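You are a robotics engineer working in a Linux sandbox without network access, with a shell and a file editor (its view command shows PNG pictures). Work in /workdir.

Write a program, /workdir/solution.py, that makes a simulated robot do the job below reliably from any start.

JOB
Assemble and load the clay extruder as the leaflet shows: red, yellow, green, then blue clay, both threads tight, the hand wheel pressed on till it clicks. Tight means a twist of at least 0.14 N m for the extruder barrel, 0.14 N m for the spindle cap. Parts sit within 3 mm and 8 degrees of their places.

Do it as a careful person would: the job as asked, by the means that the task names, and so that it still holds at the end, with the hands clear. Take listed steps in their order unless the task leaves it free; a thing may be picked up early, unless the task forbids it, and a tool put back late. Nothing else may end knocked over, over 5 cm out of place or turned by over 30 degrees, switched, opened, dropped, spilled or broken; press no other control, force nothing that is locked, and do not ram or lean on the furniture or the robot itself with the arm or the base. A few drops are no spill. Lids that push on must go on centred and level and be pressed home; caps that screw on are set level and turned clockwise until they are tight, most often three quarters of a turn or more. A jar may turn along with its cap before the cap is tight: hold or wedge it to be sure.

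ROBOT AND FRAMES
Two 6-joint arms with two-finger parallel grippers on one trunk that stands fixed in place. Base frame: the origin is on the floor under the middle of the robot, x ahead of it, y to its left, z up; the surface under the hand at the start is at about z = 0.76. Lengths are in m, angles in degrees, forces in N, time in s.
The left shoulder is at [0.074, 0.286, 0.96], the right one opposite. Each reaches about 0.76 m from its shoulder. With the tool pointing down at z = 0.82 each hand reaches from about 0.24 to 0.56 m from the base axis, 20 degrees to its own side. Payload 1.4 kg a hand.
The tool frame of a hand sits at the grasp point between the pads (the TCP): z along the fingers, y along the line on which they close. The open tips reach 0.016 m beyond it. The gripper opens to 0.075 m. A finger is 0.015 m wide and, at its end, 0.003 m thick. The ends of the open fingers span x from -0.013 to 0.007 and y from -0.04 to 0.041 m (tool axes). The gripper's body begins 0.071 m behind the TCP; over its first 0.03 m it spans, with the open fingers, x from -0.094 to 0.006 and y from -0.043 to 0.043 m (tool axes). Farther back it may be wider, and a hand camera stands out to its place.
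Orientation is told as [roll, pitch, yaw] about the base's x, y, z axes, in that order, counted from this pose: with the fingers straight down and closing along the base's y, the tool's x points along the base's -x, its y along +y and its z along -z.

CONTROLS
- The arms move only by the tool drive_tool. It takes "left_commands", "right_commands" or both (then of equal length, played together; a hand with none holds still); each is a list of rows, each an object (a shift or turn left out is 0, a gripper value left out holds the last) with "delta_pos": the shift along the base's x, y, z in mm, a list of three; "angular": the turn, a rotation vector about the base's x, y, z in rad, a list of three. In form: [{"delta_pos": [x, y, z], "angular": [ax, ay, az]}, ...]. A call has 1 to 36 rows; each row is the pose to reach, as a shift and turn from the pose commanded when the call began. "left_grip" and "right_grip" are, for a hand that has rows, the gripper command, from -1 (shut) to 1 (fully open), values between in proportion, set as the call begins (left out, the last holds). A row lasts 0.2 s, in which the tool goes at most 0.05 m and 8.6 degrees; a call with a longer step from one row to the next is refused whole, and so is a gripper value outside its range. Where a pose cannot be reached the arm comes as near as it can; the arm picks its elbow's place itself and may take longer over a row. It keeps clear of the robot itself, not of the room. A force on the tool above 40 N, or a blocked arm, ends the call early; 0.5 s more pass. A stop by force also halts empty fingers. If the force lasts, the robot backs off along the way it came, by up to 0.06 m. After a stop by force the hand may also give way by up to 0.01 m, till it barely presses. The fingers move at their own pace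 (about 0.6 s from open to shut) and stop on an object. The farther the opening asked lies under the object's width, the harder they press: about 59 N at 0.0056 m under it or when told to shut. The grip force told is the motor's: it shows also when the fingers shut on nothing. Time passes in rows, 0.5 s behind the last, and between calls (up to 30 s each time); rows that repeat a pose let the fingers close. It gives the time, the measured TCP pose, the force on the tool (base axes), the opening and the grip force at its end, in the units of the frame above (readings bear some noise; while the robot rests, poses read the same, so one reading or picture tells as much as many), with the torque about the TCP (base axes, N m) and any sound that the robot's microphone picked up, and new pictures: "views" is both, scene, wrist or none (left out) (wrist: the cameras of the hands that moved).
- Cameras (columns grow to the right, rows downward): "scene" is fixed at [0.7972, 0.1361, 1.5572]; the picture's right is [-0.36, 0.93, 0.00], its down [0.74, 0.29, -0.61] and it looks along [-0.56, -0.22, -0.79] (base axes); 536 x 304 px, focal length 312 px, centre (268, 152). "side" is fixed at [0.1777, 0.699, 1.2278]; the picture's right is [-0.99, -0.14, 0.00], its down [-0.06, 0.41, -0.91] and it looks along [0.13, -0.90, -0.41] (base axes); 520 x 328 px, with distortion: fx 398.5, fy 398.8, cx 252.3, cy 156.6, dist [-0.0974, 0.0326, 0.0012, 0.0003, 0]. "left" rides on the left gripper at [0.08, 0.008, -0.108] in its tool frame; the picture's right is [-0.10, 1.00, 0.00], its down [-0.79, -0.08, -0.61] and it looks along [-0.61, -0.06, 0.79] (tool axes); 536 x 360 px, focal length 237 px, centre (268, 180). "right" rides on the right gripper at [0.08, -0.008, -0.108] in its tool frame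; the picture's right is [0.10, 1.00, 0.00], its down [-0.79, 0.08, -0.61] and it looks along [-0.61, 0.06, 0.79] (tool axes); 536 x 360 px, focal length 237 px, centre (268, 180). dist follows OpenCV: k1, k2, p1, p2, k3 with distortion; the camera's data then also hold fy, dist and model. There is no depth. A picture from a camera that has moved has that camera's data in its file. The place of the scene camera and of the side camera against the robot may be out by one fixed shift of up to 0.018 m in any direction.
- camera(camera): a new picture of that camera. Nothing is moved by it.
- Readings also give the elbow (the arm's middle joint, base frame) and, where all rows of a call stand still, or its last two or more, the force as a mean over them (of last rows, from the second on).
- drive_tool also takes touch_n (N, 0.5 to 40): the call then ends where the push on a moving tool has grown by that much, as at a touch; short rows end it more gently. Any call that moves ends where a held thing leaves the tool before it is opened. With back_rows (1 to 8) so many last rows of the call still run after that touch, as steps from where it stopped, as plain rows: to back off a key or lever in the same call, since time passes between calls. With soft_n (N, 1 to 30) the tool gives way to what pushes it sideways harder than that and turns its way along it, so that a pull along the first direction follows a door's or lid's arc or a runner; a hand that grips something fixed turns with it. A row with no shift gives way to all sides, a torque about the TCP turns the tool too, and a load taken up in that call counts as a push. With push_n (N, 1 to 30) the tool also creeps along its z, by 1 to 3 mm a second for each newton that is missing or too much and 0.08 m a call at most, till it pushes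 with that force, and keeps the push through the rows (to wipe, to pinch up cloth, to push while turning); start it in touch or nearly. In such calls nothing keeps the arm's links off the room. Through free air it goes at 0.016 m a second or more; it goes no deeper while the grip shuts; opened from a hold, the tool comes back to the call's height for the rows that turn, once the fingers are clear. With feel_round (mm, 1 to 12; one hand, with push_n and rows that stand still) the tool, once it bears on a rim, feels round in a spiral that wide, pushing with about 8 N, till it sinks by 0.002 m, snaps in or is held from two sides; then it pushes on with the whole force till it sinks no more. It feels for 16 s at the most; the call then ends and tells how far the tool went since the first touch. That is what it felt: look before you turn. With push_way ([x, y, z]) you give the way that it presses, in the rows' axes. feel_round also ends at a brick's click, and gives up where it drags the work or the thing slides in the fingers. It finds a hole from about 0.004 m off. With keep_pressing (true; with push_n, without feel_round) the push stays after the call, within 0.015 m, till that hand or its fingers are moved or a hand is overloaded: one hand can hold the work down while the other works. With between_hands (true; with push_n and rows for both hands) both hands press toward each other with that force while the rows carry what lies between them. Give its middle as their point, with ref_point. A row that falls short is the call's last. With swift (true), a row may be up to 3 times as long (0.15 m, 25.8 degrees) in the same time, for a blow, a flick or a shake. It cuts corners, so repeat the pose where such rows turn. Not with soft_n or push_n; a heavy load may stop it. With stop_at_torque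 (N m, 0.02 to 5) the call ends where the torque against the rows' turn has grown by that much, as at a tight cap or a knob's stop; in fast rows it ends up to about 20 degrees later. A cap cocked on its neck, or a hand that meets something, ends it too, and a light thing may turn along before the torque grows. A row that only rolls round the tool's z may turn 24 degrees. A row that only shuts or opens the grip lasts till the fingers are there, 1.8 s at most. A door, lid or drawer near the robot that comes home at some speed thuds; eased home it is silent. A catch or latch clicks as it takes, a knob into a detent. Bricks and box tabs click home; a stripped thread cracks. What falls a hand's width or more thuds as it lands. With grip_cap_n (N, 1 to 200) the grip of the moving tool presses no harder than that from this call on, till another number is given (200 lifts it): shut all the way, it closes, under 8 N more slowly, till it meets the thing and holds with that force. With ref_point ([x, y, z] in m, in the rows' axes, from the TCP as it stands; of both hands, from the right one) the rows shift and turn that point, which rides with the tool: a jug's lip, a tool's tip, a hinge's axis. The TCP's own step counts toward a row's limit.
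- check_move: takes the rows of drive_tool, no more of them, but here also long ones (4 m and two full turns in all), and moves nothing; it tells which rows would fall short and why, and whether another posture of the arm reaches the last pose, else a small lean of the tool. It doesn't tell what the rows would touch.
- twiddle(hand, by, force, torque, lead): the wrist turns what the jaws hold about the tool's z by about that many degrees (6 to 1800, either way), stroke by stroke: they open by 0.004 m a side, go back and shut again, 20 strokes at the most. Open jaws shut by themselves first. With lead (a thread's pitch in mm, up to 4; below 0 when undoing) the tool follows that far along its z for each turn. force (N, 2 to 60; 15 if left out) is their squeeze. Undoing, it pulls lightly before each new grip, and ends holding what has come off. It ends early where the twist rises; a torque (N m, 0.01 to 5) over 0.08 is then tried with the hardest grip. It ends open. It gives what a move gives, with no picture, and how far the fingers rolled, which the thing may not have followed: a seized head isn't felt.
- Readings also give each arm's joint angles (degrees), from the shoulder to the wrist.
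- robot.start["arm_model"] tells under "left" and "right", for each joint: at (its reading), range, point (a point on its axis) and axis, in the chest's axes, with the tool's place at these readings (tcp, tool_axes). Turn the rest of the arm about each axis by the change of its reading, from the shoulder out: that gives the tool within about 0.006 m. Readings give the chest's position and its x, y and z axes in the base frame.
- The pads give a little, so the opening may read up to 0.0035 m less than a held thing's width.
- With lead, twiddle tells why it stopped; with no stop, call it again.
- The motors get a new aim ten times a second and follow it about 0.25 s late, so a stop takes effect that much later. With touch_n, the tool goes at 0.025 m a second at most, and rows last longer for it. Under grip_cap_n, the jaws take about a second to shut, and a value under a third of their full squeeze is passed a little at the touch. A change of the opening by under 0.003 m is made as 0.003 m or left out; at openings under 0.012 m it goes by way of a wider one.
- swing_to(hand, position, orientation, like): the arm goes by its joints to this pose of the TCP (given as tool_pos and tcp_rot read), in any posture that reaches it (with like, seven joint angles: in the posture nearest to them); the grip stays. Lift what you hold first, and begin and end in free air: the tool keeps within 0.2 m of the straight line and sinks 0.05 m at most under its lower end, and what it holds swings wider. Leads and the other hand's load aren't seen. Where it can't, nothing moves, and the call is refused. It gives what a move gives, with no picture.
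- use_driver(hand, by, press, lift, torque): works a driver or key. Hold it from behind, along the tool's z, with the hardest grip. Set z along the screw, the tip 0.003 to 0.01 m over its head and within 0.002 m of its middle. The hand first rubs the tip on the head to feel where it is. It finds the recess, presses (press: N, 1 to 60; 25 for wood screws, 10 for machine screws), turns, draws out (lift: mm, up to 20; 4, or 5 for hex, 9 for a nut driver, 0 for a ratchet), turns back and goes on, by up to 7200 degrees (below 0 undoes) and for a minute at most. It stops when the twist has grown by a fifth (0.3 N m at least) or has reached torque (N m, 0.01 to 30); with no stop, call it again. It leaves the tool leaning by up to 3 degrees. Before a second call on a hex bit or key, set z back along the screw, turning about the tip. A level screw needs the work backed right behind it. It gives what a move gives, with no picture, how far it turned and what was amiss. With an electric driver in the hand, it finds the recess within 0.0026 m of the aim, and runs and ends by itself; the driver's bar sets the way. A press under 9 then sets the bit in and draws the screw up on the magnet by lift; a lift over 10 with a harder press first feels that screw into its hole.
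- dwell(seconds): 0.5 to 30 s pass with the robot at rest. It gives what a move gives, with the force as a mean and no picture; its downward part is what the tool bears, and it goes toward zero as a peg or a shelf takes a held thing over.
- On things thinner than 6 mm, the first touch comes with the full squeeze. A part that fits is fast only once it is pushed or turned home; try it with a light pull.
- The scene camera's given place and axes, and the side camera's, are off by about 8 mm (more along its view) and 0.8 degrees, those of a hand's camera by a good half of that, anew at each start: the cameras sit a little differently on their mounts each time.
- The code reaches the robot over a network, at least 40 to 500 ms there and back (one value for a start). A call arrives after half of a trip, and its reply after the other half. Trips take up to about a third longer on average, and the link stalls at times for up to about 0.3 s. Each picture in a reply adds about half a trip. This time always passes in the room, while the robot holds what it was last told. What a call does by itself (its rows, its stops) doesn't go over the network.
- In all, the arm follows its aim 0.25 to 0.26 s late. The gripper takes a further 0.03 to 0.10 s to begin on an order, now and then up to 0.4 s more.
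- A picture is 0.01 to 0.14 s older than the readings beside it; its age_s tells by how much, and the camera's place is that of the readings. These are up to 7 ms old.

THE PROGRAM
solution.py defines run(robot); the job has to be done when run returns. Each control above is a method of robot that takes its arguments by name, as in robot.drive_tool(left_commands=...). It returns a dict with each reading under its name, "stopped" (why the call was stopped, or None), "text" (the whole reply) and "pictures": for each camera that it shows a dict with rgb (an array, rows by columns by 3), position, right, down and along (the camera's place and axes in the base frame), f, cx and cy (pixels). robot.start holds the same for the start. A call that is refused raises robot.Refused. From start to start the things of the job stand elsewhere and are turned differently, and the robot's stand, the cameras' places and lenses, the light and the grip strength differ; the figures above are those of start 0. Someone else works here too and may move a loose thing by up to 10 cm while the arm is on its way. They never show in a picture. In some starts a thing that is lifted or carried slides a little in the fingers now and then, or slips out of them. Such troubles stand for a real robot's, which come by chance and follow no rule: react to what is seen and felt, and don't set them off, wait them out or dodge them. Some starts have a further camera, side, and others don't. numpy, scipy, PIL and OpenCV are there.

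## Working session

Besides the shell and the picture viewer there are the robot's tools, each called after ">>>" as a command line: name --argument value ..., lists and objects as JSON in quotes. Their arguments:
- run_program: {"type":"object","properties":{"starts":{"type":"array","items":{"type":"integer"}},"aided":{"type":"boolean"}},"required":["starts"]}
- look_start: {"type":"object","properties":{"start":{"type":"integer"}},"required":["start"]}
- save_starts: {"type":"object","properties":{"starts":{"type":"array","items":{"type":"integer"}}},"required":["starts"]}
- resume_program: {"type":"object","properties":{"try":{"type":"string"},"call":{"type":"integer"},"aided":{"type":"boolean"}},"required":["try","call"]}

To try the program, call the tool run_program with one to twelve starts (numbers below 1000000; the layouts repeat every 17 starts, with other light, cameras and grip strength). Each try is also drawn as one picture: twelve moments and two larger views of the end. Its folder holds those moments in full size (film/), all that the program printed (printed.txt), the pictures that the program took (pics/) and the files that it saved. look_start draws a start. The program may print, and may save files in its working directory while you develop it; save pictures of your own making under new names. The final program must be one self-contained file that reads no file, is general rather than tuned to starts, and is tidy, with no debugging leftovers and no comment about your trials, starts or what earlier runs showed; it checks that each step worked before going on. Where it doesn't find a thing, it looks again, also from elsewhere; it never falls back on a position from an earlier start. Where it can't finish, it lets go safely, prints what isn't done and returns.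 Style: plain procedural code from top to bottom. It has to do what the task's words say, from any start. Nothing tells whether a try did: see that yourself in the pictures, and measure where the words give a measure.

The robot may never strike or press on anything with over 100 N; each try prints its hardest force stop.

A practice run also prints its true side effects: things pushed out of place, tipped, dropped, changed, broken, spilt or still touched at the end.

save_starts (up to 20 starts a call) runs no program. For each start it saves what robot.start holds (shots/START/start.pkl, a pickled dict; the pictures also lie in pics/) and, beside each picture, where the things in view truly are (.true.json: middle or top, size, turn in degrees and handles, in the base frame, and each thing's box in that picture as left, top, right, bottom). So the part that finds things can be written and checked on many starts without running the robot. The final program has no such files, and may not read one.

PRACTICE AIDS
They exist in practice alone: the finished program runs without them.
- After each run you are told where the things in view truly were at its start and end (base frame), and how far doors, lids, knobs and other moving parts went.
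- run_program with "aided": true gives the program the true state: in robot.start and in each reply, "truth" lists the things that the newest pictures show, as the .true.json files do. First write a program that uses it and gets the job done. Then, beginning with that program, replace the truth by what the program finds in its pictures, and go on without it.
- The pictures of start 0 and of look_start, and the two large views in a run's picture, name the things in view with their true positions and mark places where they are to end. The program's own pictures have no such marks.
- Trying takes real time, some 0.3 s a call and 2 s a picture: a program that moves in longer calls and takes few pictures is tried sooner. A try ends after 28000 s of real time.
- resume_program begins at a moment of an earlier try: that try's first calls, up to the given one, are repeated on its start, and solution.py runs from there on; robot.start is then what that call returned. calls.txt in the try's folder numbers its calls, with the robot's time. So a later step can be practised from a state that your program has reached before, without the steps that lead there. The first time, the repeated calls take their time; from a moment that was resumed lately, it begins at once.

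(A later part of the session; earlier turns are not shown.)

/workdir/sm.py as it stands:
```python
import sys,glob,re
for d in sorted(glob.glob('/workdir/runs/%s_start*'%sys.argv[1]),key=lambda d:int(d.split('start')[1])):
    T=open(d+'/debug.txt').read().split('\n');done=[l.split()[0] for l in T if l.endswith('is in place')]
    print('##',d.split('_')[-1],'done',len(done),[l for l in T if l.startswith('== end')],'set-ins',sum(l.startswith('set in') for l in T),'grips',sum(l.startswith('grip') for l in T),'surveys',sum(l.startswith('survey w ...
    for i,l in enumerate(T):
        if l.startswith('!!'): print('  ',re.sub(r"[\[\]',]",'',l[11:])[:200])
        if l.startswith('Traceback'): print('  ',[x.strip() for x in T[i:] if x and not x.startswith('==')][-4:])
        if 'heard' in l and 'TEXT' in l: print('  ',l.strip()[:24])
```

```bash
cd /workdir && cat src/e_survey.py src/e_t_find.py
```

```text
# ---------------------------------------------------------------- surveying the bench

def teal_spots(view):
    """The places on the board of the two largest teal patches in the picture."""
    red, green, blue = view.rgb.transpose(2, 0, 1)
    teal = np.clip((np.minimum(green, blue) - red) / (green + 30), 0, 1) * view.free
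    patches = cv2.GaussianBlur(teal, (0, 0), 12) - cv2.GaussianBlur(teal, (0, 0), 30)
    peaks = np.argwhere(patches == cv2.dilate(patches, np.ones((41, 41))))
    spots = on_level(view, peaks[np.argsort(-patches[tuple(peaks.T)]), ::-1], BOARD_TOP + 0.025) - EZ * 0.025
    return spots[norm(spots[:, :2] - [0.45, 0]) < 0.33][:2]


def floor_points(job, step):
    """Points on the board, and on the bench round it, where parts may lie."""
    x, y = np.meshgrid(np.arange(-0.21, 0.18, step), np.arange(-0.45, 0.45, step))
    return apply(job.board.pose, np.c_[x.ravel(), y.ravel(), 0 * x.ravel()])


def overlook(job, arm, points, wanted):
    """Take a high view of the stand and of as many wanted points as can be. Tells how well each point showed."""
    targets = points[job.random.choice(len(points), 12, p=wanted / wanted.sum())]
    options = np.vstack([viewpoints(job, arm, target, 0.24, 0.42, 150) for target in targets])
    tools = tool_pose(arm, options)
    options = options[(tools[:, 2, 3] > BOARD_TOP + 0.15) & ((tools @ arm.camera.pose)[:, 2, 3] > BOARD_TOP + 0.23)]
    stand = ring_of_points(place_of(job.stand) + EZ * 0.03, 0.06)
    choices = []
    for q in job.random.permutation(options)[:100]:
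        rays = (tool_pose(arm, q) @ arm.camera.pose)[:3, 3] - points
        seen = in_sight(job, arm, q, np.vstack([stand, points]), [job.stand])
        sharpness = seen[6:] * np.minimum(0.32 / norm(rays), 1) ** 2 * unit(rays)[:, 2]
        choices.append((sharpness @ wanted * (0.4 + seen[:6].mean()) / (1 + 0.1 * norm(q - arm.q)), q, sharpness))
    if not choices:
        raise Trouble("the %s hand finds no place to look from" % arm.name)
    _, q, sharpness = max(choices, key=lambda choice: choice[0])
    travel(job, arm, q, None if arm.held else 0.004)
    return sharpness


def find_board(job):
    """Find the stand by its colour, then the board and the stand by their edges."""
    for attempt in range(10):
        arm = job.arms[attempt % 2]
        points = floor_points(job, 0.04)
        overlook(job, arm, points, np.exp(-norm(points - place_of(job.stand)) / 0.1))
        view = take_view(job, arm)
        for spot in teal_spots(view):
            put(job, job.board, "loose", None, pose(spot - STAND_ON_BOARD), [0.025, 0.025, 0], [0, 0, 3 * DEG])
            put(job, job.stand, "loose", job.board, pose(spot), np.array([1, 1, 0]) * (2 + attempt ** 2) * MM, [0, 0, DEG + attempt * DEG])
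            fit = search(job, view, new_fit(job, view, scenery(job)), WIDE)
            note("board", arm.name, spot, [m.support for m in fit.matches])
            if min(match.support for match in fit.matches) > SURE:
                doubt(job, job.board, [0.2, 0.2, 0])
                start = new_fit(job, view, scenery(job))
                twists = [twist_between(a, b) for a, b in zip(start.start, [fit.camera] + fit.poses)]
                return accept(job, view, refine(job, view, start, NEAR, np.linalg.solve(start.root, np.concatenate(twists))))
    raise Trouble("the board and the stand are nowhere to be seen")


def find_stand(job):
    """Find the stand anew on the known board."""
    for attempt in range(6):
        arm = job.arms[attempt % 2]
        points = floor_points(job, 0.04)
        overlook(job, arm, points, np.exp(-norm(points - place_of(job.stand)) / 0.1))
        view = look(job, arm, least=SURE)
        if view.good and view.support["stand"] > SURE:
            return
        before = world_pose(job.stand)
        for spot in teal_spots(view):
            for yaw in np.array([0, 30, -30, 60, -60, 90]) * DEG:
                put(job, job.stand, "loose", job.board, pose(spot, turn(yaw * EZ) @ before[:3, :3]), [0.015, 0.015, 0], [0, 0, 12 * DEG])
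                fit = search(job, view, new_fit(job, view, [job.board, job.stand]), WIDE)
                if fit.matches[1].support > SURE:
                    return accept(job, view, fit)
        put(job, job.stand, "loose", job.board, before, [3 * MM, 3 * MM, 0], [0, 0, 3 * DEG])
    raise Trouble("the stand is nowhere to be seen")


def survey(job):
    """Pictures from both hands that show each place on the bench from several sides."""
    points = floor_points(job, 0.03)
    wanted, views = np.ones(len(points)), []
    for arm in job.arms:
        park(job, other_arm(job, arm))
        for _ in range(5):
            sharpness = overlook(job, arm, points, wanted)
            view = look(job, arm, least=SURE)
            if view.good:
                wanted *= 1 - 0.7 * sharpness
                views.append(keep_view(job, view))
    return views


def new_job(robot):
    """Begin with what the fingers in each hand's picture tell of its camera, and a guess at the board."""
    job = Bag(robot=robot, random=np.random.default_rng(0), cov=np.zeros((0, 0)), things=[], clicked=False,
              reading=robot.start, trunk=np.eye(4))
    job.arms = [new_arm(job, robot.start, hand) for hand in HANDS]
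    job.board = new_thing(job, "mat", MAT, pose((0.42, 0, BOARD_TOP)))
    job.stand = new_thing(job, "stand", STAND, pose(STAND_ON_BOARD), job.board)
    new_parts(job)
    for arm in job.arms:
        view = new_view(job, arm, robot.start["pictures"][arm.name])
        accept(job, view, search(job, view, new_fit(job, view, [arm]), (4, 3, 2)))
    return job
# ---------------------------------------------------------------- finding the parts

HUES = {"red": (358, 16, 0.4), "yellow": (55, 11, 0.5), "green": (138, 17, 0.35), "blue": (223, 13, 0.35),
        "cap": (176, 14, 0.33), "die": (47, 13, 0.52)}
HUES_IN_GLASS = {"red": (5, 25, 0.17), "yellow": (65, 21, 0.38), "green": (139, 21, 0.29), "blue": (213, 20, 0.28)}
SOUGHT_FIRST = ("red", "green", "blue", "cap", "wheel", "barrel", "yellow", "die", "piston")


def floor_under(job, points):
    """The height of the bench, the board or the stand at these places."""
    on_board, on_stand = (abs(apply(inverse(world_pose(thing)), points)) for thing in (job.board, job.stand))
    inside = [(local[..., 0] < x) & (local[..., 1] < y)
              for local, x, y in ((on_stand, 0.0245, 0.0456), (on_stand, 0.05, 0.06), (on_board, 0.148, 0.298))]
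    return np.select(inside, [BOARD_TOP + BRIDGE_TOP, BOARD_TOP + 0.0115, BOARD_TOP], TABLE_TOP)


def dropped(job, shape, places, yaws, tilts):
    """Hearts and axes of a shape let down over these places till it touches, its axis tilted toward the heading yaw."""
    c, s = np.cos(yaws), np.sin(yaws)
    axes = np.c_[c * np.sin(tilts), s * np.sin(tilts), np.cos(tilts)]
    aside = np.c_[-s, c, 0 * c]
    rings = np.array([(r * np.cos(a), r * np.sin(a), z - shape.heart) for r, z in shape.rims for a in np.arange(8) * np.pi / 4])
    points = rings @ np.stack([np.cross(aside, axes), aside, axes], 1) + level(places)[:, None]
    return level(places) + EZ * (floor_under(job, points) - points[..., 2]).max(1)[:, None], axes


def settled(job, shape, places, yaws, tilts):
    """The tilts to which the shape would topple from these."""
    def height(tilts):
        hearts, axes = dropped(job, shape, places, yaws, tilts)
        return hearts[:, 2] - axes[:, 2] * shape.heart / 2

    lowest = height(tilts)
    for step in np.array([14, 8, 4, 2, 1]) * DEG:
        for way in (step, -step):
            heights = height(tilts + way)
            tilts, lowest = tilts + way * (heights < lowest), np.minimum(heights, lowest)
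    return tilts


def keep_view(job, view):
    """Ready a fitted view for seeking parts: its place over the board, how far it sees, and where it shows the bench."""
    rows, columns = np.indices(view.free.shape)
    pixels, eye = np.stack([columns, rows], -1), view.camera[:3, 3]
    loose = [part for part in job.parts if part.state == "loose"]
    ends = eye + ray(view, pixels[::4, ::4].reshape(-1, 2))
    view.depth = sight_share(job, eye, ends, loose, 3 * MM).reshape(rows[::4, ::4].shape) * view.free[::4, ::4]
    view.bench = view.free & (apply(inverse(job.board.pose), on_level(view, pixels, TABLE_TOP))[..., 0] < 0.2)
    view.hsv = cv2.cvtColor(cv2.GaussianBlur(view.rgb, (0, 0), 0.6), cv2.COLOR_RGB2HSV)
    view.brightness = np.median(view.hsv[view.bench if view.bench.any() else view.free, 2])
    view.on_board = inverse(job.board.pose) @ view.camera
    return view


def hue_map(view, middle, spread, least):
    """How much each pixel has about this hue and at least this saturation."""
    hue, saturation, _ = cv2.split(view.hsv)
    return np.exp(-(wrapped((hue - middle) * DEG) / (spread * DEG)) ** 4) * np.clip((saturation - least) / 0.15 + 0.5, 0, 1)


def colour_maps(view, part):
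    """How much each pixel looks like the part, and like the hole or seal in it or else like the bench round it."""
    _, saturation, value = cv2.split(view.hsv)
    contrast = value / view.brightness
    if part.name in HUES:
        colour = hue_map(view, *HUES[part.name]) * (np.clip((contrast - 0.7) / 0.4, 0, 1) if part.name == "yellow" else 1)
    else:
        contrast = (0.9 - contrast) / 0.2 if part.name == "wheel" else (contrast - 1.05) / 0.25
        colour = np.clip((0.4 - saturation) / 0.15, 0, 1) * np.clip(contrast, 0, 1)
    if part.name in ("die", "piston"):
        closed = cv2.morphologyEx(value, cv2.MORPH_CLOSE, np.ones((13, 13) if part.name == "die" else (7, 7)))
        return colour * view.bench, np.clip((closed - value) / (closed + 5) / 0.4, 0, 1)
    return colour * view.bench, 1 - colour


def spread_over(rows, count):
    return rows[np.linspace(0, len(rows) - 1, count).round().astype(int)]


def look_table(part):
    """For each elevation of an eye on the part's +x side, about its heart: 48 of its edges, 24 points that have its
    colour and 8 that are dark."""
    table, shape = [], part.shape
    for elevation in np.arange(-90, 91, 6) * DEG:
        eye = 0.25 * np.array([np.cos(elevation) + 1e-3, 0, np.sin(elevation)])
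        rows = [spread_over(shape_edges(part, np.eye(4), eye), 48)]
        for rings, count in ((shape.paint, 24), (shape.dark, 8)):
            points = np.vstack([ring_edge(*ring) for ring in rings * MM])
            points = points[free_share(shape.solids, eye, points[:, :3], -0.6 * MM) == 1]
            rows.append(spread_over(points, count) if len(points) else np.tile([0, 0.05, 0, 0, 0, 0], (count, 1)))
        table.append(np.vstack(rows) - np.r_[EZ * shape.heart, 0, 0, 0])
    return np.array(table, np.float32)


def sampled(image, blur, pixels):
    return cv2.remap(cv2.GaussianBlur(image, (0, 0), 0.6 * blur), pixels, None, cv2.INTER_LINEAR)


def likeness(view, camera, table, blur, hearts, axes):
    """How well the outlines and colours of a part at each of these poses match the view; its well lit top counts most."""
    sight = unit(camera[:3, 3] - hearts)
    rise = (sight * axes).sum(1)
    front = unit(sight - rise[:, None] * axes)
    to_room = np.stack([front, np.cross(axes, front), axes], 1).astype(np.float32)
    to_camera = to_room @ np.float32(camera[:3, :3])
    rows = table[np.round(np.arcsin(rise.clip(-1, 1)) / (6 * DEG)).astype(int) + 15]
    points = rows[..., :3] @ to_camera + apply(inverse(camera), hearts)[:, None].astype(np.float32)
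    flat, tangents = points[..., :2] / points[..., 2:], rows[:, :48, 3:] @ to_camera
    normals = (tangents[..., :2] - flat[:, :48] * tangents[..., 2:])[..., ::-1] * np.float32([1, -1])
    pixels = (flat * view.f + view.centre).astype(np.float32)
    outline = edge_merit(softened(view.edges, blur), pixels[:, :48], normals) / 48 * (blur + 0.8)
    lit = np.clip(0.3 + (rows[:, 48:72, :3] @ to_room[..., 2:])[..., 0] / 0.009, 0.05, 1)
    colour = np.average(sampled(view.colours, blur, pixels[:, 48:72]), 1, lit)
    return (outline + 0.05) * (0.15 + colour) * (0.3 + 0.7 * sampled(view.shades, blur, pixels[:, 72:]).mean(1))


def pose_merits(job, views, part, hearts, axes=None, table=None, blur=1.0):
    """How well the views bear out the part at each pose or, without axes, its colour at each place."""
    total, weights = np.zeros(len(hearts)), np.full(len(hearts), 0.3)
    for view in views:
        camera = job.board.pose @ view.on_board
        pixels, distance = project(view, hearts, camera), norm(hearts - camera[:3, 3])
        seen = np.flatnonzero(in_frame(view, pixels, 8))
        columns, rows = pixels[seen].round().astype(int).T
        unbarred = view.depth[rows // 4, columns // 4] > distance[seen] - 0.01
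        seen = seen[unbarred]
        weight = np.minimum(0.25 / distance[seen], 1.5) ** 2
        weights[seen] += weight
        if axes is None:
            spots = cv2.GaussianBlur(view.colours, (0, 0), 3) - cv2.GaussianBlur(view.colours, (0, 0), 12 if part.plug else 24)
            total[seen] += weight * np.maximum(spots[rows, columns][unbarred], 0)
        elif len(seen):
            total[seen] += weight * likeness(view, camera, table, blur, hearts[seen], axes[seen])
    return total / weights


def vacant(job, part, hearts):
    """Which of these places are not taken by the boss or by another part."""
    free = norm(level(hearts - place_of(job.stand))) > 0.022
    for thing in present(job, [part, job.stand]):
        gaps = norm(hearts[:, None] - apply(world_pose(thing), thing.shape.balls[:, :3])) - thing.shape.balls[:, 3]
        free &= gaps.min(1) > 4 * MM
    return free


def ready(views, part):
    """Work out the views' edges and colours for this part, and give its look table."""
    for view in views:
        view.edges = edge_maps(view, CHANNELS.get(part.name, (1, 1, 1))) * view.bench
        view.colours, view.shades = colour_maps(view, part)
    return look_table(part)


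def seek(job, views, part, places):
    """The resting pose round these places that the views bear out best, and its merit."""
    table, random, shape = ready(views, part), job.random, part.shape
    hearts = level(places) + EZ * (floor_under(job, places) + shape.rims[:, 0].max() * (1.8 if part.screws else 1.1))[:, None]
    chances = pose_merits(job, views, part, hearts) ** 3 * vacant(job, part, hearts) + 1e-9
    count = 20000 if part.screws else 8000
    places = places[random.choice(len(places), count, p=chances / chances.sum())] + random.normal(size=(count, 3)) * 2 * MM
    yaws = random.uniform(0, 2 * np.pi, count)
    tilts = np.where(random.random(count) < (0.9 if part.screws else 0.3), part.rest_tilts[0], random.choice(7, count) * 30 * DEG)
    for stage, blur in enumerate((2.5, 2, 1.5, 1.2, 1, 0.8, 0.8)):
        tilts = settled(job, shape, places, yaws, tilts) if stage else tilts
        hearts, axes = dropped(job, shape, places, yaws, tilts)
        merits = pose_merits(job, views, part, hearts, axes, table, blur) * vacant(job, part, hearts)
        order = np.argsort(-merits)[:3000]
        cells = np.c_[hearts / 0.012, axes * 1.5][order] / 0.75 ** stage
        best = order[np.sort(np.unique(cells.round(), axis=0, return_index=True)[1])][:int(100 * 0.65 ** stage)]
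        kin = best[np.arange(1500) % len(best)]
        steps = random.normal(size=(1500, 5)) * 0.7 ** stage * (np.arange(1500) >= len(best))[:, None]
        places, yaws, tilts = hearts[kin] + steps[:, :3] * 3 * MM, yaws[kin] + steps[:, 3] * 4 * MM / shape.half, tilts[kin] + steps[:, 4] * 0.1
    return along_axis(hearts[best[0]] - axes[best[0]] * shape.heart, axes[best[0]]), merits[best[0]]


def come_close(job, place, views):
    """Bring the nearer hand's camera close to the place, to see it from another side than in these views."""
    arm = min(job.arms, key=lambda one: norm(one.base - place) + 0.1 * norm(place_of(one) - place))
    sights = [unit(view.camera[:3, 3] - place) for view in views]

    def merit(eyes):
        rays = unit(eyes - place)
        apart = np.min([angle_between(rays, sight) for sight in sights] + [np.ones(len(eyes))], 0)
        return 1.5 * apart - 5 * norm(eyes - place) - 1.5 * abs(rays[:, 2] - 0.8)

    go_and_face(job, arm, np.vstack([place, ring_of_points(place, 0.025)]), 0.13, 0.24, merit, job.parts)
    return arm


def lay(job, part, matrix):
    """Take note of the pose in which the part was found."""
    tilt = 1 if abs(matrix[2, 2]) > 0.999 else 2.5 if part.screws else 5
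    put(job, part, "loose", job.board, matrix, np.array([2, 2, 0.8]) * MM, tilt * DEG)


def loose_parts(job):
    return [part for part in (getattr(job, name) for name in SOUGHT_FIRST) if part.state in ("loose", "lost")]


def heart_of(part, matrix=None):
    return apply(world_pose(part) if matrix is None else matrix, EZ * part.shape.heart)


def find_parts(job):
    """Survey the bench and seek all loose parts on it. Where two seem to lie in one place, the likelier keeps it."""
    views, places = survey(job), floor_points(job, 0.004)
    for part in loose_parts(job):
        part.state = "lost"
    finds = [(part, *seek(job, views, part, places)) for part in loose_parts(job)]
    for part, matrix, merit in sorted(finds, key=lambda find: -find[2] / find[0].least_merit):
        if not vacant(job, part, heart_of(part, matrix)[None])[0]:
            matrix, merit = seek(job, views, part, places)
        note("survey", part.name, merit, matrix[:3, 3] / MM, angle_between(matrix[:3, 2], EZ) / DEG)
        if merit > 0.6 * part.least_merit:
            lay(job, part, matrix)
    return views


def look_closely(job, part):
    """See from two sides how the part and its neighbours lie. Tells whether it was found near where it was thought."""
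    places, middle, views = floor_points(job, 0.004), (heart_of(part) + place_of(part)) / 2, []
    for _ in range(2):
        views.append(keep_view(job, look(job, come_close(job, middle, views))))
    for other in loose_parts(job):
        if other.state == "loose" and norm(place_of(other) - middle) < 0.11:
            distances = norm(level(places - heart_of(other)))
            matrix, merit = seek(job, views, other, np.vstack([places[distances < 0.015]] * 5 + [places[distances < 0.13]]))
            note("close", other.name, merit, (matrix[:3, 3] - place_of(other)) / MM, angle_between(matrix[:3, 2], EZ) / DEG)
            if merit > other.least_merit:
                lay(job, other, matrix)
            elif other is part:
                part.state = "lost"
    return part.state == "loose" and norm(place_of(part) - middle) < 0.05


def locate(job, part):
    """Make sure how the part lies. Where it is not there, survey the bench and try the likeliest places in turn."""
    untried, views = floor_points(job, 0.004), None
    for _ in range(6):
        if part.state == "lost" and views is None:
            views = find_parts(job)
        if part.state == "lost":
            lay(job, part, seek(job, views, part, untried)[0])
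        if look_closely(job, part):
            return
        untried = untried[norm(level(untried - heart_of(part))) > 0.03]
    part.state = "lost"
    raise Trouble("the %s is nowhere to be seen" % part.name)
```

```bash
cd /workdir && cat src/g_fit.py; cat exp/common.py exp/full.py
```

```text
# ---------------------------------------------------------------- pushing and turning home

def depth_in_seat(job, part):
    return seat_of(job, part)[2, 3] - lower_end(part)[2]


def entry_depth(arm, part):
    """How deep the held part goes in unforced before its thread, its seat or the fingertips stop it."""
    bare = apply(tool_pose(arm), TIP_CORNERS)[:, 2].min() - lower_end(part)[2]
    return min(part.entry, bare - 0.3 * MM) if part.plug else part.entry


def stir(job, arm, part, force, radius):
    """Bear down lightly and circle, so that the part finds its way in."""
    angles = np.arange(16) * np.pi / 4
    shifts = radius * np.minimum(0.25 + angles / (2 * np.pi), 1) * np.array([np.cos(angles), np.sin(angles)])
    motion = jacobian(arm, lower_end(part)) * np.array([1, 1, 1, 0.03, 0.03, 0.03])[:, None]
    steps = (np.linalg.pinv(np.vstack([motion, np.diag([0.1, 0.3, 0.15, 0.02, 0.02, 0.05])]))[:, :2] @ shifts).T
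    leads = np.tanh(np.diff(steps, axis=0, prepend=0) / (0.08 * DEG)) * arm.drag * (1 - SHOULDER)
    rest = arm.q + arm.sag + SHOULDER * arm.drag + bearing_down(arm, arm.q, part.pad, force)
    drive(job, arm, [rest, *(rest + steps + leads), rest, rest])


def relax(job, arm):
    drive(job, arm, [arm.q + arm.sag])


def set_in(job, arm, part):
    """Line the held part up and lower it into its seat; where it catches on the rim, stir, then lift it and begin again."""
    for attempt in range(4):
        align(job, arm, part, attempt > 0)
        depth = entry_depth(arm, part)
        lower_to(job, arm, part, seat_of(job, part)[2, 3] - depth - 0.5 * MM, free=False)
        for force, radius in ((1, 1.5), (2, 2.5), (3.5, 3)):
            note("set", part.name, depth_in_seat(job, part) / MM, depth / MM)
            if depth_in_seat(job, part) < depth - 1.5 * MM:
                stir(job, arm, part, force, radius * MM)
        relax(job, arm)
        measure_load(job, arm, part)
        note("set in", part.name, depth_in_seat(job, part) / MM, (seat_of(job, part)[:3, 3] - lower_end(part)) / MM)
        if depth_in_seat(job, part) > 0.65 * depth and norm((seat_of(job, part)[:3, 3] - lower_end(part))[:2]) < 2.5 * MM:
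            return
        lower_to(job, arm, part, seat_of(job, part)[2, 3] + 0.012, free=False)
    raise Trouble("the %s would not go into its seat" % part.name)


def seat_part(job, part, depth, doubt_in_depth=MM):
    """From now on the part belongs to the stand."""
    matrix = seat_of(job, part) @ pose(EZ * (part.shape.half - depth))
    put(job, part, "fitted", job.stand, matrix, [0.2 * MM, 0.2 * MM, doubt_in_depth], 0.2 * DEG)


def leave_in_place(job, arm, part):
    arm.held = None
    seat_part(job, part, part.entry if part.screws else depth_in_seat(job, part))
    set_grip(job, arm, wide_enough(part) if part.plug else OPEN, rows=2)
    back_off(job, arm, hand_balls([0, OPEN / 2, OPEN]))


def clay_at(view, name, points):
    """How much these points in the barrel look like this clay through the glass."""
    return sampled(hue_map(view, *HUES_IN_GLASS[name]) * view.free, 1, np.float32(project(view, points)[None]))[0]


def depth_by_colour(job, views, part):
    """How deep the clay shows in the barrel, and how much of it has its colour there."""
    mouth, depths = seat_of(job, part)[:3, 3], np.arange(-22, part.home / MM + 4) * MM
    back, colour, count = inverse(world_pose(job.barrel)), 0, 0
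    for view in views:
        eye = view.camera[:3, 3]
        for angle in bearing(eye - mouth) + np.array([-30, 0, 30]) * DEG:
            points = mouth + 9 * MM * heading(angle) - np.outer(depths, EZ)
            seen = free_share(BARREL.solids, apply(back, eye), apply(back, points), 0) == 1
            seen &= sampled(np.float32(view.free), 1, np.float32(project(view, points)[None]))[0] > 0.9
            colour += np.convolve(seen * clay_at(view, part.name, points), np.ones(17), "valid")
            count += np.convolve(seen, np.ones(17), "valid")
    best = np.argmax(colour - 0.4 * count + 300 * depths[16:])
    return depths[16 + best] + MM, 1.5 * colour[best] / (count[best] + 5)


def blue_lies_bare(job, view):
    """Whether the place of the blue clay's top looks as blue as its side, from 0 to 1."""
    top = apply(seat_of(job, job.piston), -EZ * job.piston.home)
    front = bearing(view.camera[:3, 3] - top)
    side = [top + 9 * MM * heading(front + angle) - EZ * drop for angle in (-0.4, 0, 0.4) for drop in (0.009, 0.013)]
    colours = [np.median(sampled(view.rgb, 1, np.float32(project(view, points)[None]))[0], 0)
               for points in (ring_of_points(top - 2 * MM * heading(front), 3 * MM), side)]
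    at_top, at_side = (1 - (red + green) / (2 * blue + 1) for red, green, blue in colours)
    return np.clip((at_top / max(at_side, 0.2) - 0.65) / 0.3, 0, 1)


def depth_by_outline(job, views, part):
    """How deep the piston shows in the barrel, and how well; at home it covers the blue clay."""
    depths = np.arange(-3 * MM, part.home + 2 * MM, 0.5 * MM)
    hearts, table = apply(seat_of(job, part), np.outer(part.shape.half - depths, EZ)), ready(views, part)
    merits = np.mean([likeness(view, view.camera, table, 1, hearts, np.tile(EZ, (len(hearts), 1))) for view in views], 0)
    depth = depths[merits.argmax()]
    return depth, merits.max() / 0.2 - max(blue_lies_bare(job, view) for view in views) * (1 if depth > 8 * MM else 0.2)


def depth_seen(job, part, least=SEEN):
    """How deep the part sits on its seat as both hands see it, or None if it does not show there."""
    inside = part.plug and part is not job.die
    seat_part(job, part, depth_in_seat(job, part) if part.state == "fitted" else part.entry, 2 * MM)
    views = []
    for arm in sorted(job.arms, key=lambda one: norm(place_of(one) - place_of(part))):
        face_seat(job, arm, part)
        view = keep_view(job, look(job, arm, [] if inside else [part]))
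        view.bench = view.free
        views += [view] * shows_stand(job, view)
    if not views:
        raise Trouble("the stand is not where it was")
    if inside:
        depth, share = (depth_by_outline if part is job.piston else depth_by_colour)(job, views, part)
        seat_part(job, part, depth)
    else:
        depth = depth_in_seat(job, part)
        share = np.average([view.support[part.name] for view in views], weights=[view.count[part.name] + 1 for view in views])
    note("depth", part.name, depth / MM, part.home / MM, share)
    return depth if share > least else None


def face_seat(job, arm, part):
    """Bring the camera to see the part on or in its seat."""
    top = apply(seat_of(job, part), EZ * (2 * part.shape.half - part.home))
    heart = apply(seat_of(job, part), EZ * (part.shape.half + part.shape.heart - part.home))
    rise = 0.6 if part.name in ("die", "piston") else 0.25
    point = top if part.name in ("die", "piston") else heart

    def merit(eyes):
        return -5 * norm(eyes - point) - 3 * abs(unit(eyes - point)[:, 2] - rise)

    points = np.vstack([point, ring_of_points(point, 0.015), ring_of_points(place_of(job.stand) + EZ * BRIDGE_TOP, 0.035)])
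    go_and_face(job, arm, points, 0.13, 0.25, merit, job.parts + [job.stand])


def press(job, arm, point, forces):
    """Bear down at this point of the hand, harder and harder, till something clicks."""
    for force in forces:
        if not job.clicked:
            aims = [arm.q + arm.sag + bearing_down(arm, arm.q, point, share * force) for share in (0.85, 1, 1, 1)]
            drive(job, arm, aims, may_stop=True)
            note("press", force, job.reading[arm.name + "_force"], job.clicked)
    relax(job, arm)


def press_with_fingertips(job, part, forces):
    """Set the shut fingertips on top of a part that sits too high, and bear down on it."""
    top, tip = apply(world_pose(part), EZ * part.shape.half), np.array([3, 0, 15.3]) * MM
    options = []
    for arm in job.arms:
        yaws, leans = np.meshgrid(bearing(top - arm.base) + np.array([-20, 0, 20]) * DEG, np.arange(0, 61, 10) * DEG)
        rotations = tool_rotation(yaws.ravel(), leans.ravel())
        q, room = joints_for(arm, pose(top - rotations @ tip, rotations))
        options += [(min(r, 15 * DEG) - 0.1 * lean, arm, one) for r, lean, one in zip(room, leans.ravel(), q)]
    _, arm, q = max(options, key=lambda option: option[0])
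    reach = norm(level(top - arm.base))
    travel(job, arm, q - SHOULDER * 0.04 / reach, 0)
    look(job, arm)
    follow(job, arm, joint_line(arm.q, q - SHOULDER * 0.008 / reach), 0.01)

    def miss():
        way = jacobian(arm, top)[:3, 1]
        shift = apply(world_pose(part), EZ * part.shape.half) - apply(tool_pose(arm), tip)
        return top, shift - way * shift[2] / way[2], way

    look(job, arm)
    nudge_onto(job, arm, miss, MM)
    sink = apply(tool_pose(arm), tip)[2] - top[2] + min(part.home - depth_in_seat(job, part), 0.01)
    follow(job, arm, joint_line(arm.q, arm.q + SHOULDER * sink / reach), 0.005, free=False)
    press(job, arm, tip, forces)
    back_off(job, arm, hand_balls([0, OPEN / 2, OPEN]))


# ---------------------------------------------------------------- screwing

THREAD, PITCH = 1080 * DEG, 2 * MM
PATH_STEP = 3 * DEG


def turning_range(job, arm, part, grip):
    """Joint angles for the longest clockwise stroke that the arm can make with this grip on the seated part."""
    headings = bearing(place_of(part) - arm.base) + np.arange(25, -26, -1) * PATH_STEP
    q, merit = postures_over(job, arm, part, grip, lower_end(part), headings)
    gaps = clearance(job, arm, q, hand_balls(OPEN), present(job), [part, other_arm(job, arm)])
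    fine = (slack(q) > 8 * DEG) & (merit > -3) & (gaps > 0.012) & (abs(q[:, 4]) < 70 * DEG)
    run = max(np.split(np.arange(len(q)), np.flatnonzero(~fine)), key=len)
    return q[run[fine[run]]]


def stroke(job, arm, part, path, speed, force):
    """Turn the gripped part along the path, bearing down on it. Tells the twist at the end."""
    rows = paced(arm, np.vstack([arm.q, path[1:]]), speed)
    push = np.array([bearing_down(arm, q, part.pad, force) for q in rows])
    aims = rows[1:] + arm.sag + last_directions(rows) * arm.drag + push[1:]
    before = tool_pose(arm)
    reading = drive(job, arm, [rows[0] + arm.sag + push[0], *aims, aims[-1]])
    angle = -twist_between(before, tool_pose(arm))[5]
    part.pose = shifted(part.pose, -EZ * np.clip(THREAD - part.turned, 0, max(angle, 0)) / (2 * np.pi) * PITCH)
    part.turned += angle
    note("stroke", part.turned / DEG, angle / DEG, reading[arm.name + "_ft_torque"][2], reading[arm.name + "_force"], arm.opening / MM)
    return reading[arm.name + "_ft_torque"][2]


def reach_round(job, part):
    """Bring the open hand that has the longest stroke round the seated part."""
    options = [(arm, grip_in_part(part, 0.0, lean * DEG), lean) for arm in job.arms for lean in range(40, 91, 10)]
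    arm, grip, _ = max(options, key=lambda one: len(turning_range(job, one[0], part, one[1])) - abs(one[2] - 45) / 10)
    path = turning_range(job, arm, part, grip)
    note("turning", arm.name, _, len(path))
    if len(path) < 8:
        raise Trouble("neither hand can turn the %s" % part.name)
    park(job, other_arm(job, arm))
    tool = tool_pose(arm, path[len(path) // 2])
    travel(job, arm, joints_for(arm, shifted(tool, -tool[:3, 2] * 0.075))[0], OPEN)
    if not shows(look(job, arm), part):
        raise Trouble("the %s does not show on its seat" % part.name)
    path = turning_range(job, arm, part, grip)
    slide(job, arm, tool_pose(arm, path[len(path) // 2]), 0.015)
    return arm, grip


def is_tight(part, twists):
    """The joints' friction shows as a twist too, so only what rises well above the lightest twist counts."""
    rises = np.array(twists) - np.clip(min(twists, default=0), 0, 0.2)
    return (rises[-6:] > 0.35).sum() >= (2 if part.turned > THREAD else 5) or (rises[-10:] > 0.17).sum() >= 8


def screw_on(job, part):
    """Turn the seated part down its thread in long strokes, and then in short steps till it is tight."""
    arm, grip = reach_round(job, part)
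    twists = []
    while not is_tight(part, twists):
        if part.turned > 1.7 * THREAD:
            part.turned = 0.9 * THREAD
            raise Trouble("the %s does not get tight" % part.name)
        path = turning_range(job, arm, part, grip)
        follow(job, arm, path[:norm(path - arm.q).argmin() + 1][::-1], 0.045)
        close_on(job, arm, part, 35)
        for _ in range(len(path) // 2):
            rest, loose = path[norm(path - arm.q).argmin():], int((THREAD - 55 * DEG - part.turned) / PATH_STEP)
            if len(rest) < 4 or is_tight(part, twists):
                break
            if loose > 3:
                stroke(job, arm, part, rest[:loose + 1], 0.043, 3)
            else:
                twists.append(stroke(job, arm, part, rest[:4], 0.014, 8))
        relax(job, arm)
        set_grip(job, arm, OPEN)
    back_off(job, arm, hand_balls([0, OPEN / 2, OPEN]))
    doubt(job, job.stand, [1.5 * MM, 1.5 * MM, 0], [0, 0, 2 * DEG])
import pickle, time, json, glob, os, traceback
np.set_printoptions(precision=4,suppress=True,linewidth=170)
_print=print;WATCH=0
def print(*a,**k):
    k.pop('file',None)
    with open('debug.txt','a') as f: _print(*a,file=f,**k)
class Rec:
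    def __init__(s,robot,n0=0):
        s.robot=robot;s.Refused=robot.Refused;s.start=robot.start;s.log=[];s.truth={};s.n0=n0;s.t=0;s.seen_at=0;s.places={}
        for th in robot.start.get("truth",[]): s.places.setdefault(th["name"],[]).append(np.array(th["centre"]))
    def __getattr__(s,name):
        def call(**k):
            r=getattr(s.robot,name)(**k)
            e={kk:v for kk,v in r.items() if kk not in('text','pictures')}
            s.log.append(dict(call=name,args=k,r=e,n=s.n0+len(s.log)+1));s.t=r.get('time_s',s.t)
            if r.get('stopped'): print('  STOP',name,r['stopped'])
            for kk in r:
                if 'out of reach' in kk: print('  REACH',len(s.log)+s.n0,r[kk])
            ex=[l for l in r['text'].split('\n') if l and not l.startswith(('left','right','chest','time_s'))]
            ex=[l for l in ex if not l.startswith('stops so far')]
            if ex and name!='camera': print('  TEXT',ex)
            if r.get('truth'): s.truth=r['truth']
            if WATCH and name!='camera' and (s.t-s.seen_at>WATCH or r.get('heard')):
                s.seen_at=s.t;T=s.camera(camera='scene').get('truth',[])
                for th in T:
                    c=np.array(th['centre']);old=s.places.setdefault(th['name'],[])
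                    if not old or min(norm(c-o) for o in old)>.0025:
                        if s.t>2 and c[2]<.81 and old: print('  MOVED',s.count(),'t=%.0f'%s.t,th['name'],th['centre'],th.get('tilt'),'nearest old',min(old,key=lambda o:norm(o-c)))
                        old.append(c)
            return r
        return call
    def count(s): return s.n0+len(s.log)
def checkpoint(job,tag=''):
    n=job.robot.count();print('== checkpoint',n,tag,'t=%.0f'%job.robot.t)
    pickle.dump({k:([] if k=='views' and not tag.startswith('survey') else v) for k,v in vars(job).items() if k!='robot'},open('ck_%d.pkl'%n,'wb'))
def relink(job):
    correct(job,np.zeros(len(job.cov)))
    for t in job.things:
        t.shape=dict(die=DIE,barrel=BARREL,piston=PISTON,cap=CAP,wheel=WHEEL,stand=STAND,mat=MAT,**{c:PELLET for c in COLOURS}).get(t.name)
def resume(robot,run,n):
    job=Bag(**pickle.load(open(glob.glob('/workdir/runs/%s_*/ck_%d.pkl'%(run,n))[0],'rb')));job.robot=Rec(robot,n);relink(job);refresh(job);return job
def finish(job):
    pickle.dump(job.robot.log,open('log.pkl','wb'))
def true_things(S):
    out={}
    for f in sorted(glob.glob('/workdir/shots/%d/pics/*.true.json'%(S%17))):
        for t in json.load(open(f))['things']: out[(t['name'],tuple(t['centre']))]=t
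    return list(out.values())
def truth_of(job,word): return [(t['centre'],t.get('tilt'),t.get('yaw')) for t in job.robot.truth if word in t['name']]
def ax(yaw,tilt): return heading(yaw*DEG)*np.sin(tilt*DEG)+EZ*np.cos(tilt*DEG)
_look=look
def look(job,arm,parts=(),view=None,least=SEEN):
    c=None;t=time.process_time()
    view=take_view(job,arm) if view is None else view
    n=job.robot.count();c0=view.camera;before=[world_pose(p) for p in parts]
    pickle.dump(({k:v for k,v in vars(job).items() if k not in('robot','views')},view.rgb.astype(np.uint8),view.f,arm.name,[p.name for p in parts]),open('look_%d.pkl'%n,'wb'))
    v=_look(job,arm,parts,view,least)
    print('  look',n,arm.name,{k:round(float(x),2) for k,x in v.support.items()},(twist_between(c0,v.camera)/[MM,MM,MM,DEG,DEG,DEG]).round(1),[((place_of(p)-b[:3,3])/MM).round(1) for p,b in zip(parts,before)],'%.1fs'%(time.process_time()-t))
    im=cv2.resize(v.rgb.astype(np.uint8),None,fx=2,fy=2,interpolation=cv2.INTER_CUBIC)
    for th in scenery(job)+list(parts):
        for u in project(v,seen_edges(job,v,th,world_pose(th),v.camera)[:,:3]): cv2.circle(im,(int(u[0]*2+1),int(u[1]*2+1)),1,(255,0,255),-1)
    cv2.imwrite('look_%d.jpg'%n,im[::-1,::-1,::-1]);return v
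def exp_job(robot,S,poses):
    T=true_things(S);st=[t for t in T if t['name']=='extruder stand'][0]
    job=Bag(robot=Rec(robot),random=np.random.default_rng(0),cov=np.zeros((0,0)),things=[])
    job.arms=[new_arm(job,robot.start,h) for h in HANDS]
    job.board=new_thing(job,'mat',MAT,pose([st['centre'][0]-.05,st['centre'][1],BOARD_TOP]))
    job.stand=new_thing(job,'stand',STAND,pose([*st['centre'][:2],BOARD_TOP]));job.stand.state='loose'
    new_parts(job)
    for name,m in poses.items():
        put(job,getattr(job,name),'loose',None,m,np.array([4,4,.3])*MM,np.array([1,1,8])*DEG)
    for arm in job.arms:
        v=new_view(job,arm,robot.start['pictures'][arm.name]);accept(job,v,search(job,v,new_fit(job,v,[arm]),(5,3,2)))
    return job
def calibrate(job,arm,N=4):
    Q=viewpoints(job,arm,place_of(job.stand)+[0,0,.02],.2,.33);Q=Q[(tool_pose(arm,Q)@arm.camera.pose)[:,2,3]>.93];Q=Q[tool_pose(arm,Q)[:,2,3]>.9]
    done=[]
    for i in range(N):
        q=Q[np.argmax(np.min([norm((Q-d)*[2,1,1,1,1,.5]) for d in done],0))] if done else Q[np.argmin(abs(Q[:,4:]).sum(1))]
        done.append(q);travel(job,arm,q);print('err',((arm.q-q)/DEG).round(1));look(job,arm)
    travel(job,arm,rest_joints(arm))
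POSES10=dict(die=pose([.332,-.037,.7745]),red=pose([.436,-.088,.778]),yellow=pose([.342,.085,.778]),green=pose([.303,.038,.778]),blue=pose([.335,.146,.778]),
  piston=pose([.362,.293,.776]),wheel=pose([.351,-.278,.782]),barrel=along_axis([.416,.244,.788],ax(88,95)),cap=along_axis([.512,-.156,.783],ax(75,107)))
def show(job,arm,tag):
    r=job.reading;print(tag,'q',(arm.q/DEG).round(1),'F',r.get(arm.name+'_mean force',r[arm.name+'_force']),'T',r[arm.name+'_ft_torque'],'w',arm.opening,'tcp',place_of(arm),'hd',round(bearing(tool_pose(arm)[:3,2]-tool_pose(arm)[:3,0])/DEG,1))

def refresh(job):
    j=Bag(cov=np.zeros((0,0)),things=[]);new_parts(j)
    for a,b in zip(job.parts,j.parts):
        for k,v in vars(b).items():
            if k not in('pose','parent','slots','state') and (not hasattr(a,k) or k in('width','squeeze','bare','waist','pad','entry','home','rest_tilts')): setattr(a,k,v)
def oops(): print(traceback.format_exc());_print(traceback.format_exc()[-400:])
_run,_persist,_mount,_new_job,_regroup=run,persist,mount,new_job,regroup
WATCH=12;JOB=[];TROUBLES=[];LIMIT=5
class Enough(Exception): pass
def new_job(robot):
    JOB.append(_new_job(robot));return JOB[0]
def logged(step,job,part,*a):
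    try: return step(job,part,*a)
    except Trouble as e:
        print('!! TROUBLE',job.robot.count(),'t=%.0f'%job.robot.t,part.name,e,[f.name for f in traceback.extract_tb(e.__traceback__)][1:])
        TROUBLES.append(e)
        if len(TROUBLES)>=LIMIT: raise Enough()
        raise
def mount(job,part):
    checkpoint(job,'mount '+part.name+' '+part.state);return logged(_mount,job,part)
def regroup(job,part,attempt): return logged(_regroup,job,part,attempt)
def run(robot):
    r=Rec(robot)
    try: _run(r)
    except Enough: pass
    except Exception: oops()
    finish(JOB[0]);import resource;print('== end t=%.0f cpu=%.0f mem=%d'%(r.t,time.process_time(),resource.getrusage(0).ru_maxrss/1000))
```

```bash
cd /workdir && cat lg.sh; python sm.py 043 | head -60; ./lg.sh 043 5 "mount red" | cut -c1-190 | head -150
```

```text
#!/bin/bash
# lg.sh run start [from-pattern] : compact log
f=runs/$1_start$2/debug.txt
awk -v p="${3:-.}" '$0~p{f=1} f' $f | grep -v "^  look\|^set [a-z]* [0-9-]\|^survey\|^closed\|^stroke.* 1[0-9][0-9]\.[0-9]* 0\.\|^back off\|is in place" | awk '/^align/{n++;last=$0;next} n{print "[" n "x] " last;n=0} {print}' | cut -c1-${W:-170}
## start5 done 9 ['== end t=1361 cpu=126 mem=422'] set-ins 18 grips 10 surveys 1
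   339 t=555 red the red would not go into its seat mount set_in
   437 t=684 red the red would not go into its seat mount set_in
   TEXT ['heard: snap']
## start8 done 9 ['== end t=1277 cpu=93 mem=423'] set-ins 9 grips 10 surveys 1
   TEXT ['heard: thud']
   TEXT ['heard: snap']
## start9 done 7 ['== end t=1493 cpu=247 mem=620'] set-ins 8 grips 10 surveys 6
   TEXT ['heard: thud']
   499 t=944 cap the cap is nowhere to be seen mount fetch locate
   554 t=1089 cap the cap is not where it was mount fetch pick
   607 t=1215 cap the cap is not where it was mount fetch pick
   657 t=1334 cap the cap is not where it was mount fetch pick
   716 t=1493 cap the cap is nowhere to be seen mount fetch locate
## start11 done 9 ['== end t=1257 cpu=122 mem=423'] set-ins 9 grips 11 surveys 1
   TEXT ['heard: snap']
## start12 done 4 ['== end t=605 cpu=76 mem=422'] set-ins 6 grips 5 surveys 1
   324 t=546 green the right arm was stopped: row 6 (row 6: the arm would meet the robots body; short by 0.003 m and 8.0 degrees) mount fetch locate look_closely come_close go_and_face travel follow driv
   333 t=566 green the right arm was stopped: row 11 (row 11: the arm would meet the robots body; short by 0.001 m and 9.0 degrees) mount fetch locate look_closely come_close go_and_face travel follow dr
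   343 t=585 green the right arm was stopped: row 9 (row 9: the arm would meet the robots body; short by 0.003 m and 5.0 degrees) mount fetch locate look_closely come_close go_and_face travel follow driv
   352 t=602 green the right arm was stopped: row 6 (row 6: the arm would meet the robots body; short by 0.006 m and 5.0 degrees) mount fetch locate look_closely come_close go_and_face travel follow driv
## start15 done 9 ['== end t=1402 cpu=122 mem=421'] set-ins 10 grips 12 surveys 1
   83 t=168 barrel the barrel is not where it was mount fetch pick
   565 t=1063 cap the cap would not line up with its seat mount set_in align
   TEXT ['heard: snap', 'st
== checkpoint 200 mount red loose t=380
  MOVED 204 t=388 burnt clay offcut [0.71, -0.36, 0.766] 5 nearest old [ 0.69  -0.326  0.764]
close red 0.56 [-0.22  0.29  0.02] 179.58
close yellow 0.48 [-1.95  1.25 -0.02] 179.89
grip red right 30 1.8 0.94
pick red 0 [0.24 0.56 1.6 ]
[3x] align red 10.52 [-0.49  0.08  0.  ] 1.52
set in red 3.34 [-0.19  0.5   3.34]
[2x] align red 1.35 [-0.12  0.13 -0.  ] 2.16
set in red 3.22 [0.3  0.69 3.22]
[5x] align red 9.95 [ 0.42 -0.12 -0.  ] 0.44
set in red 1.85 [-0.6  -0.87  1.85]
[4x] align red 6.72 [0.05 0.11 0.  ] 1.82
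set in red 3.41 [0.09 0.06 3.41]
!! TROUBLE 339 t=555 red the red would not go into its seat ['mount', 'set_in']
red: the red would not go into its seat
== checkpoint 344 mount red held t=564
[3x] align red 13.72 [-0.43  0.07 -0.  ] 1.67
set in red 3.26 [-0.18  0.43  3.26]
[4x] align red 9.3 [-0.38 -0.33 -0.  ] 0.32
set in red 3.37 [-0.13 -0.21  3.37]
[2x] align red 6.35 [-0.24  0.13 -0.  ] 1.86
set in red 3.34 [-0.03  0.32  3.34]
[3x] align red 9.93 [-0.39 -0.28 -0.  ] 0.32
set in red 3.04 [-0.02 -0.01  3.04]
!! TROUBLE 437 t=684 red the red would not go into its seat ['mount', 'set_in']
red: the red would not go into its seat
== checkpoint 447 mount red loose t=704
close red 0.57 [-1.99 -1.69 -0.75] 179.56
grip red right 30 1.87 0.94
  MOVED 452 t=712 clay pellet [0.427, -0.112, 0.778] 0 nearest old [ 0.428 -0.112  0.823]
pick red 0 [ 1.02 -0.4   2.07]
[2x] align red 9.56 [-0.31  0.4   0.  ] 0.48
set in red 3.25 [0.02 0.73 3.25]
[1x] align red 5.89 [-0.59  0.04 -0.  ] 0.73
set in red 3.59 [-0.44  0.15  3.59]
depth red 85.0 88.6 1.24
== checkpoint 495 mount yellow loose t=782
close yellow 0.51 [ 1.   -1.7   0.02] 179.74
grip yellow right 30 1.65 0.94
pick yellow 0 [1.25 0.28 0.76]
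[3x] align yellow 11.2 [-0.64 -0.25  0.  ] 2.05
set in yellow 4.67 [-0.36 -0.27  4.67]
depth yellow 69.0 70.6 1.38
== checkpoint 538 mount green loose t=847
close green 0.64 [-0.12  0.32  0.  ] 179.92
close wheel 0.39 [-0.23  0.89 -0.04] 0.23
grip green left 25 1.85 0.99
pick green 0 [ 0.67  0.09 -1.12]
[2x] align green 9.7 [ 0.14 -0.46 -0.  ] 1.28
set in green 6.79 [ 0.44 -0.66  6.79]
depth green 51.0 52.6 1.29
== checkpoint 574 mount blue loose t=897
close blue 0.61 [ 0.32 -0.28  0.06] 0.45
close wheel 0.39 [ 0.39 -0.92  0.03] 0.37
grip blue right 30 1.68 0.94
pick blue 0 [ 0.31  0.57 -1.66]
[2x] align blue 12.26 [-0.67  0.19  0.  ] 0.46
set in blue 7.05 [0.03 0.63 7.05]
depth blue 34.0 34.6 1.21
== checkpoint 608 mount piston loose t=947
close piston 0.26 [-0.33  0.08 -0.06] 0.1
grip piston right 45 1.54 0.79
pick piston 1 [ 1.42  0.26 -1.26]
[3x] align piston 8.63 [-0.32 -0.17  0.  ] 0.57
set in piston 3.9 [-0.45 -0.29  3.9 ]
depth piston 16.5 16.6 1.23
== checkpoint 656 mount cap loose t=1013
close cap 0.33 [ 2.   -0.3   0.08] 105.64
grip cap right 90 0.68 0.35
pick cap 0 [-1.2   0.77  0.53]
[10x] align cap 9.84 [-0.27 -0.6  -0.  ] 0.43
set in cap 5.43 [-0.13 -0.16  5.43]
turning left 40 51
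stroke 1032.95 9.36 0.14 [-6.4  2.4  6.3] 39.0
stroke 1042.0 9.05 0.09 [-7.2  0.2  6. ] 39.0
stroke 1051.13 9.13 0.13 [ 2.8 -7.3  9.4] 39.0
stroke 1060.1 8.97 0.25 [ 2.8 -6.3 11. ] 39.0
stroke 1068.26 8.17 0.31 [ 2.4 -5.4  7.6] 39.0
stroke 1077.29 9.02 0.46 [ 2.2 -5.8  9. ] 39.0
stroke 1085.66 8.37 0.45 [ 3.3 -6.1  8.2] 39.0
depth cap 12.01 12.0 0.76
== checkpoint 810 mount wheel loose t=1289
close wheel 0.31 [-0.17  0.71 -0.07] 0.06
grip wheel right 35 1.63 0.89
pick wheel 0 [ 0.63 -0.55 -0.2 ]
[2x] align wheel 13.17 [-0.65 -0.14  0.  ] 0.58
set in wheel 8.87 [-0.35 -0.3   8.87]
press 12 [ 0.   0.8 10.8] False
  TEXT ['heard: snap']
press 17 [-1.1 -0.4 15.3] True
depth wheel 10.27 10.0 0.74
== end t=1361 cpu=126 mem=422
```

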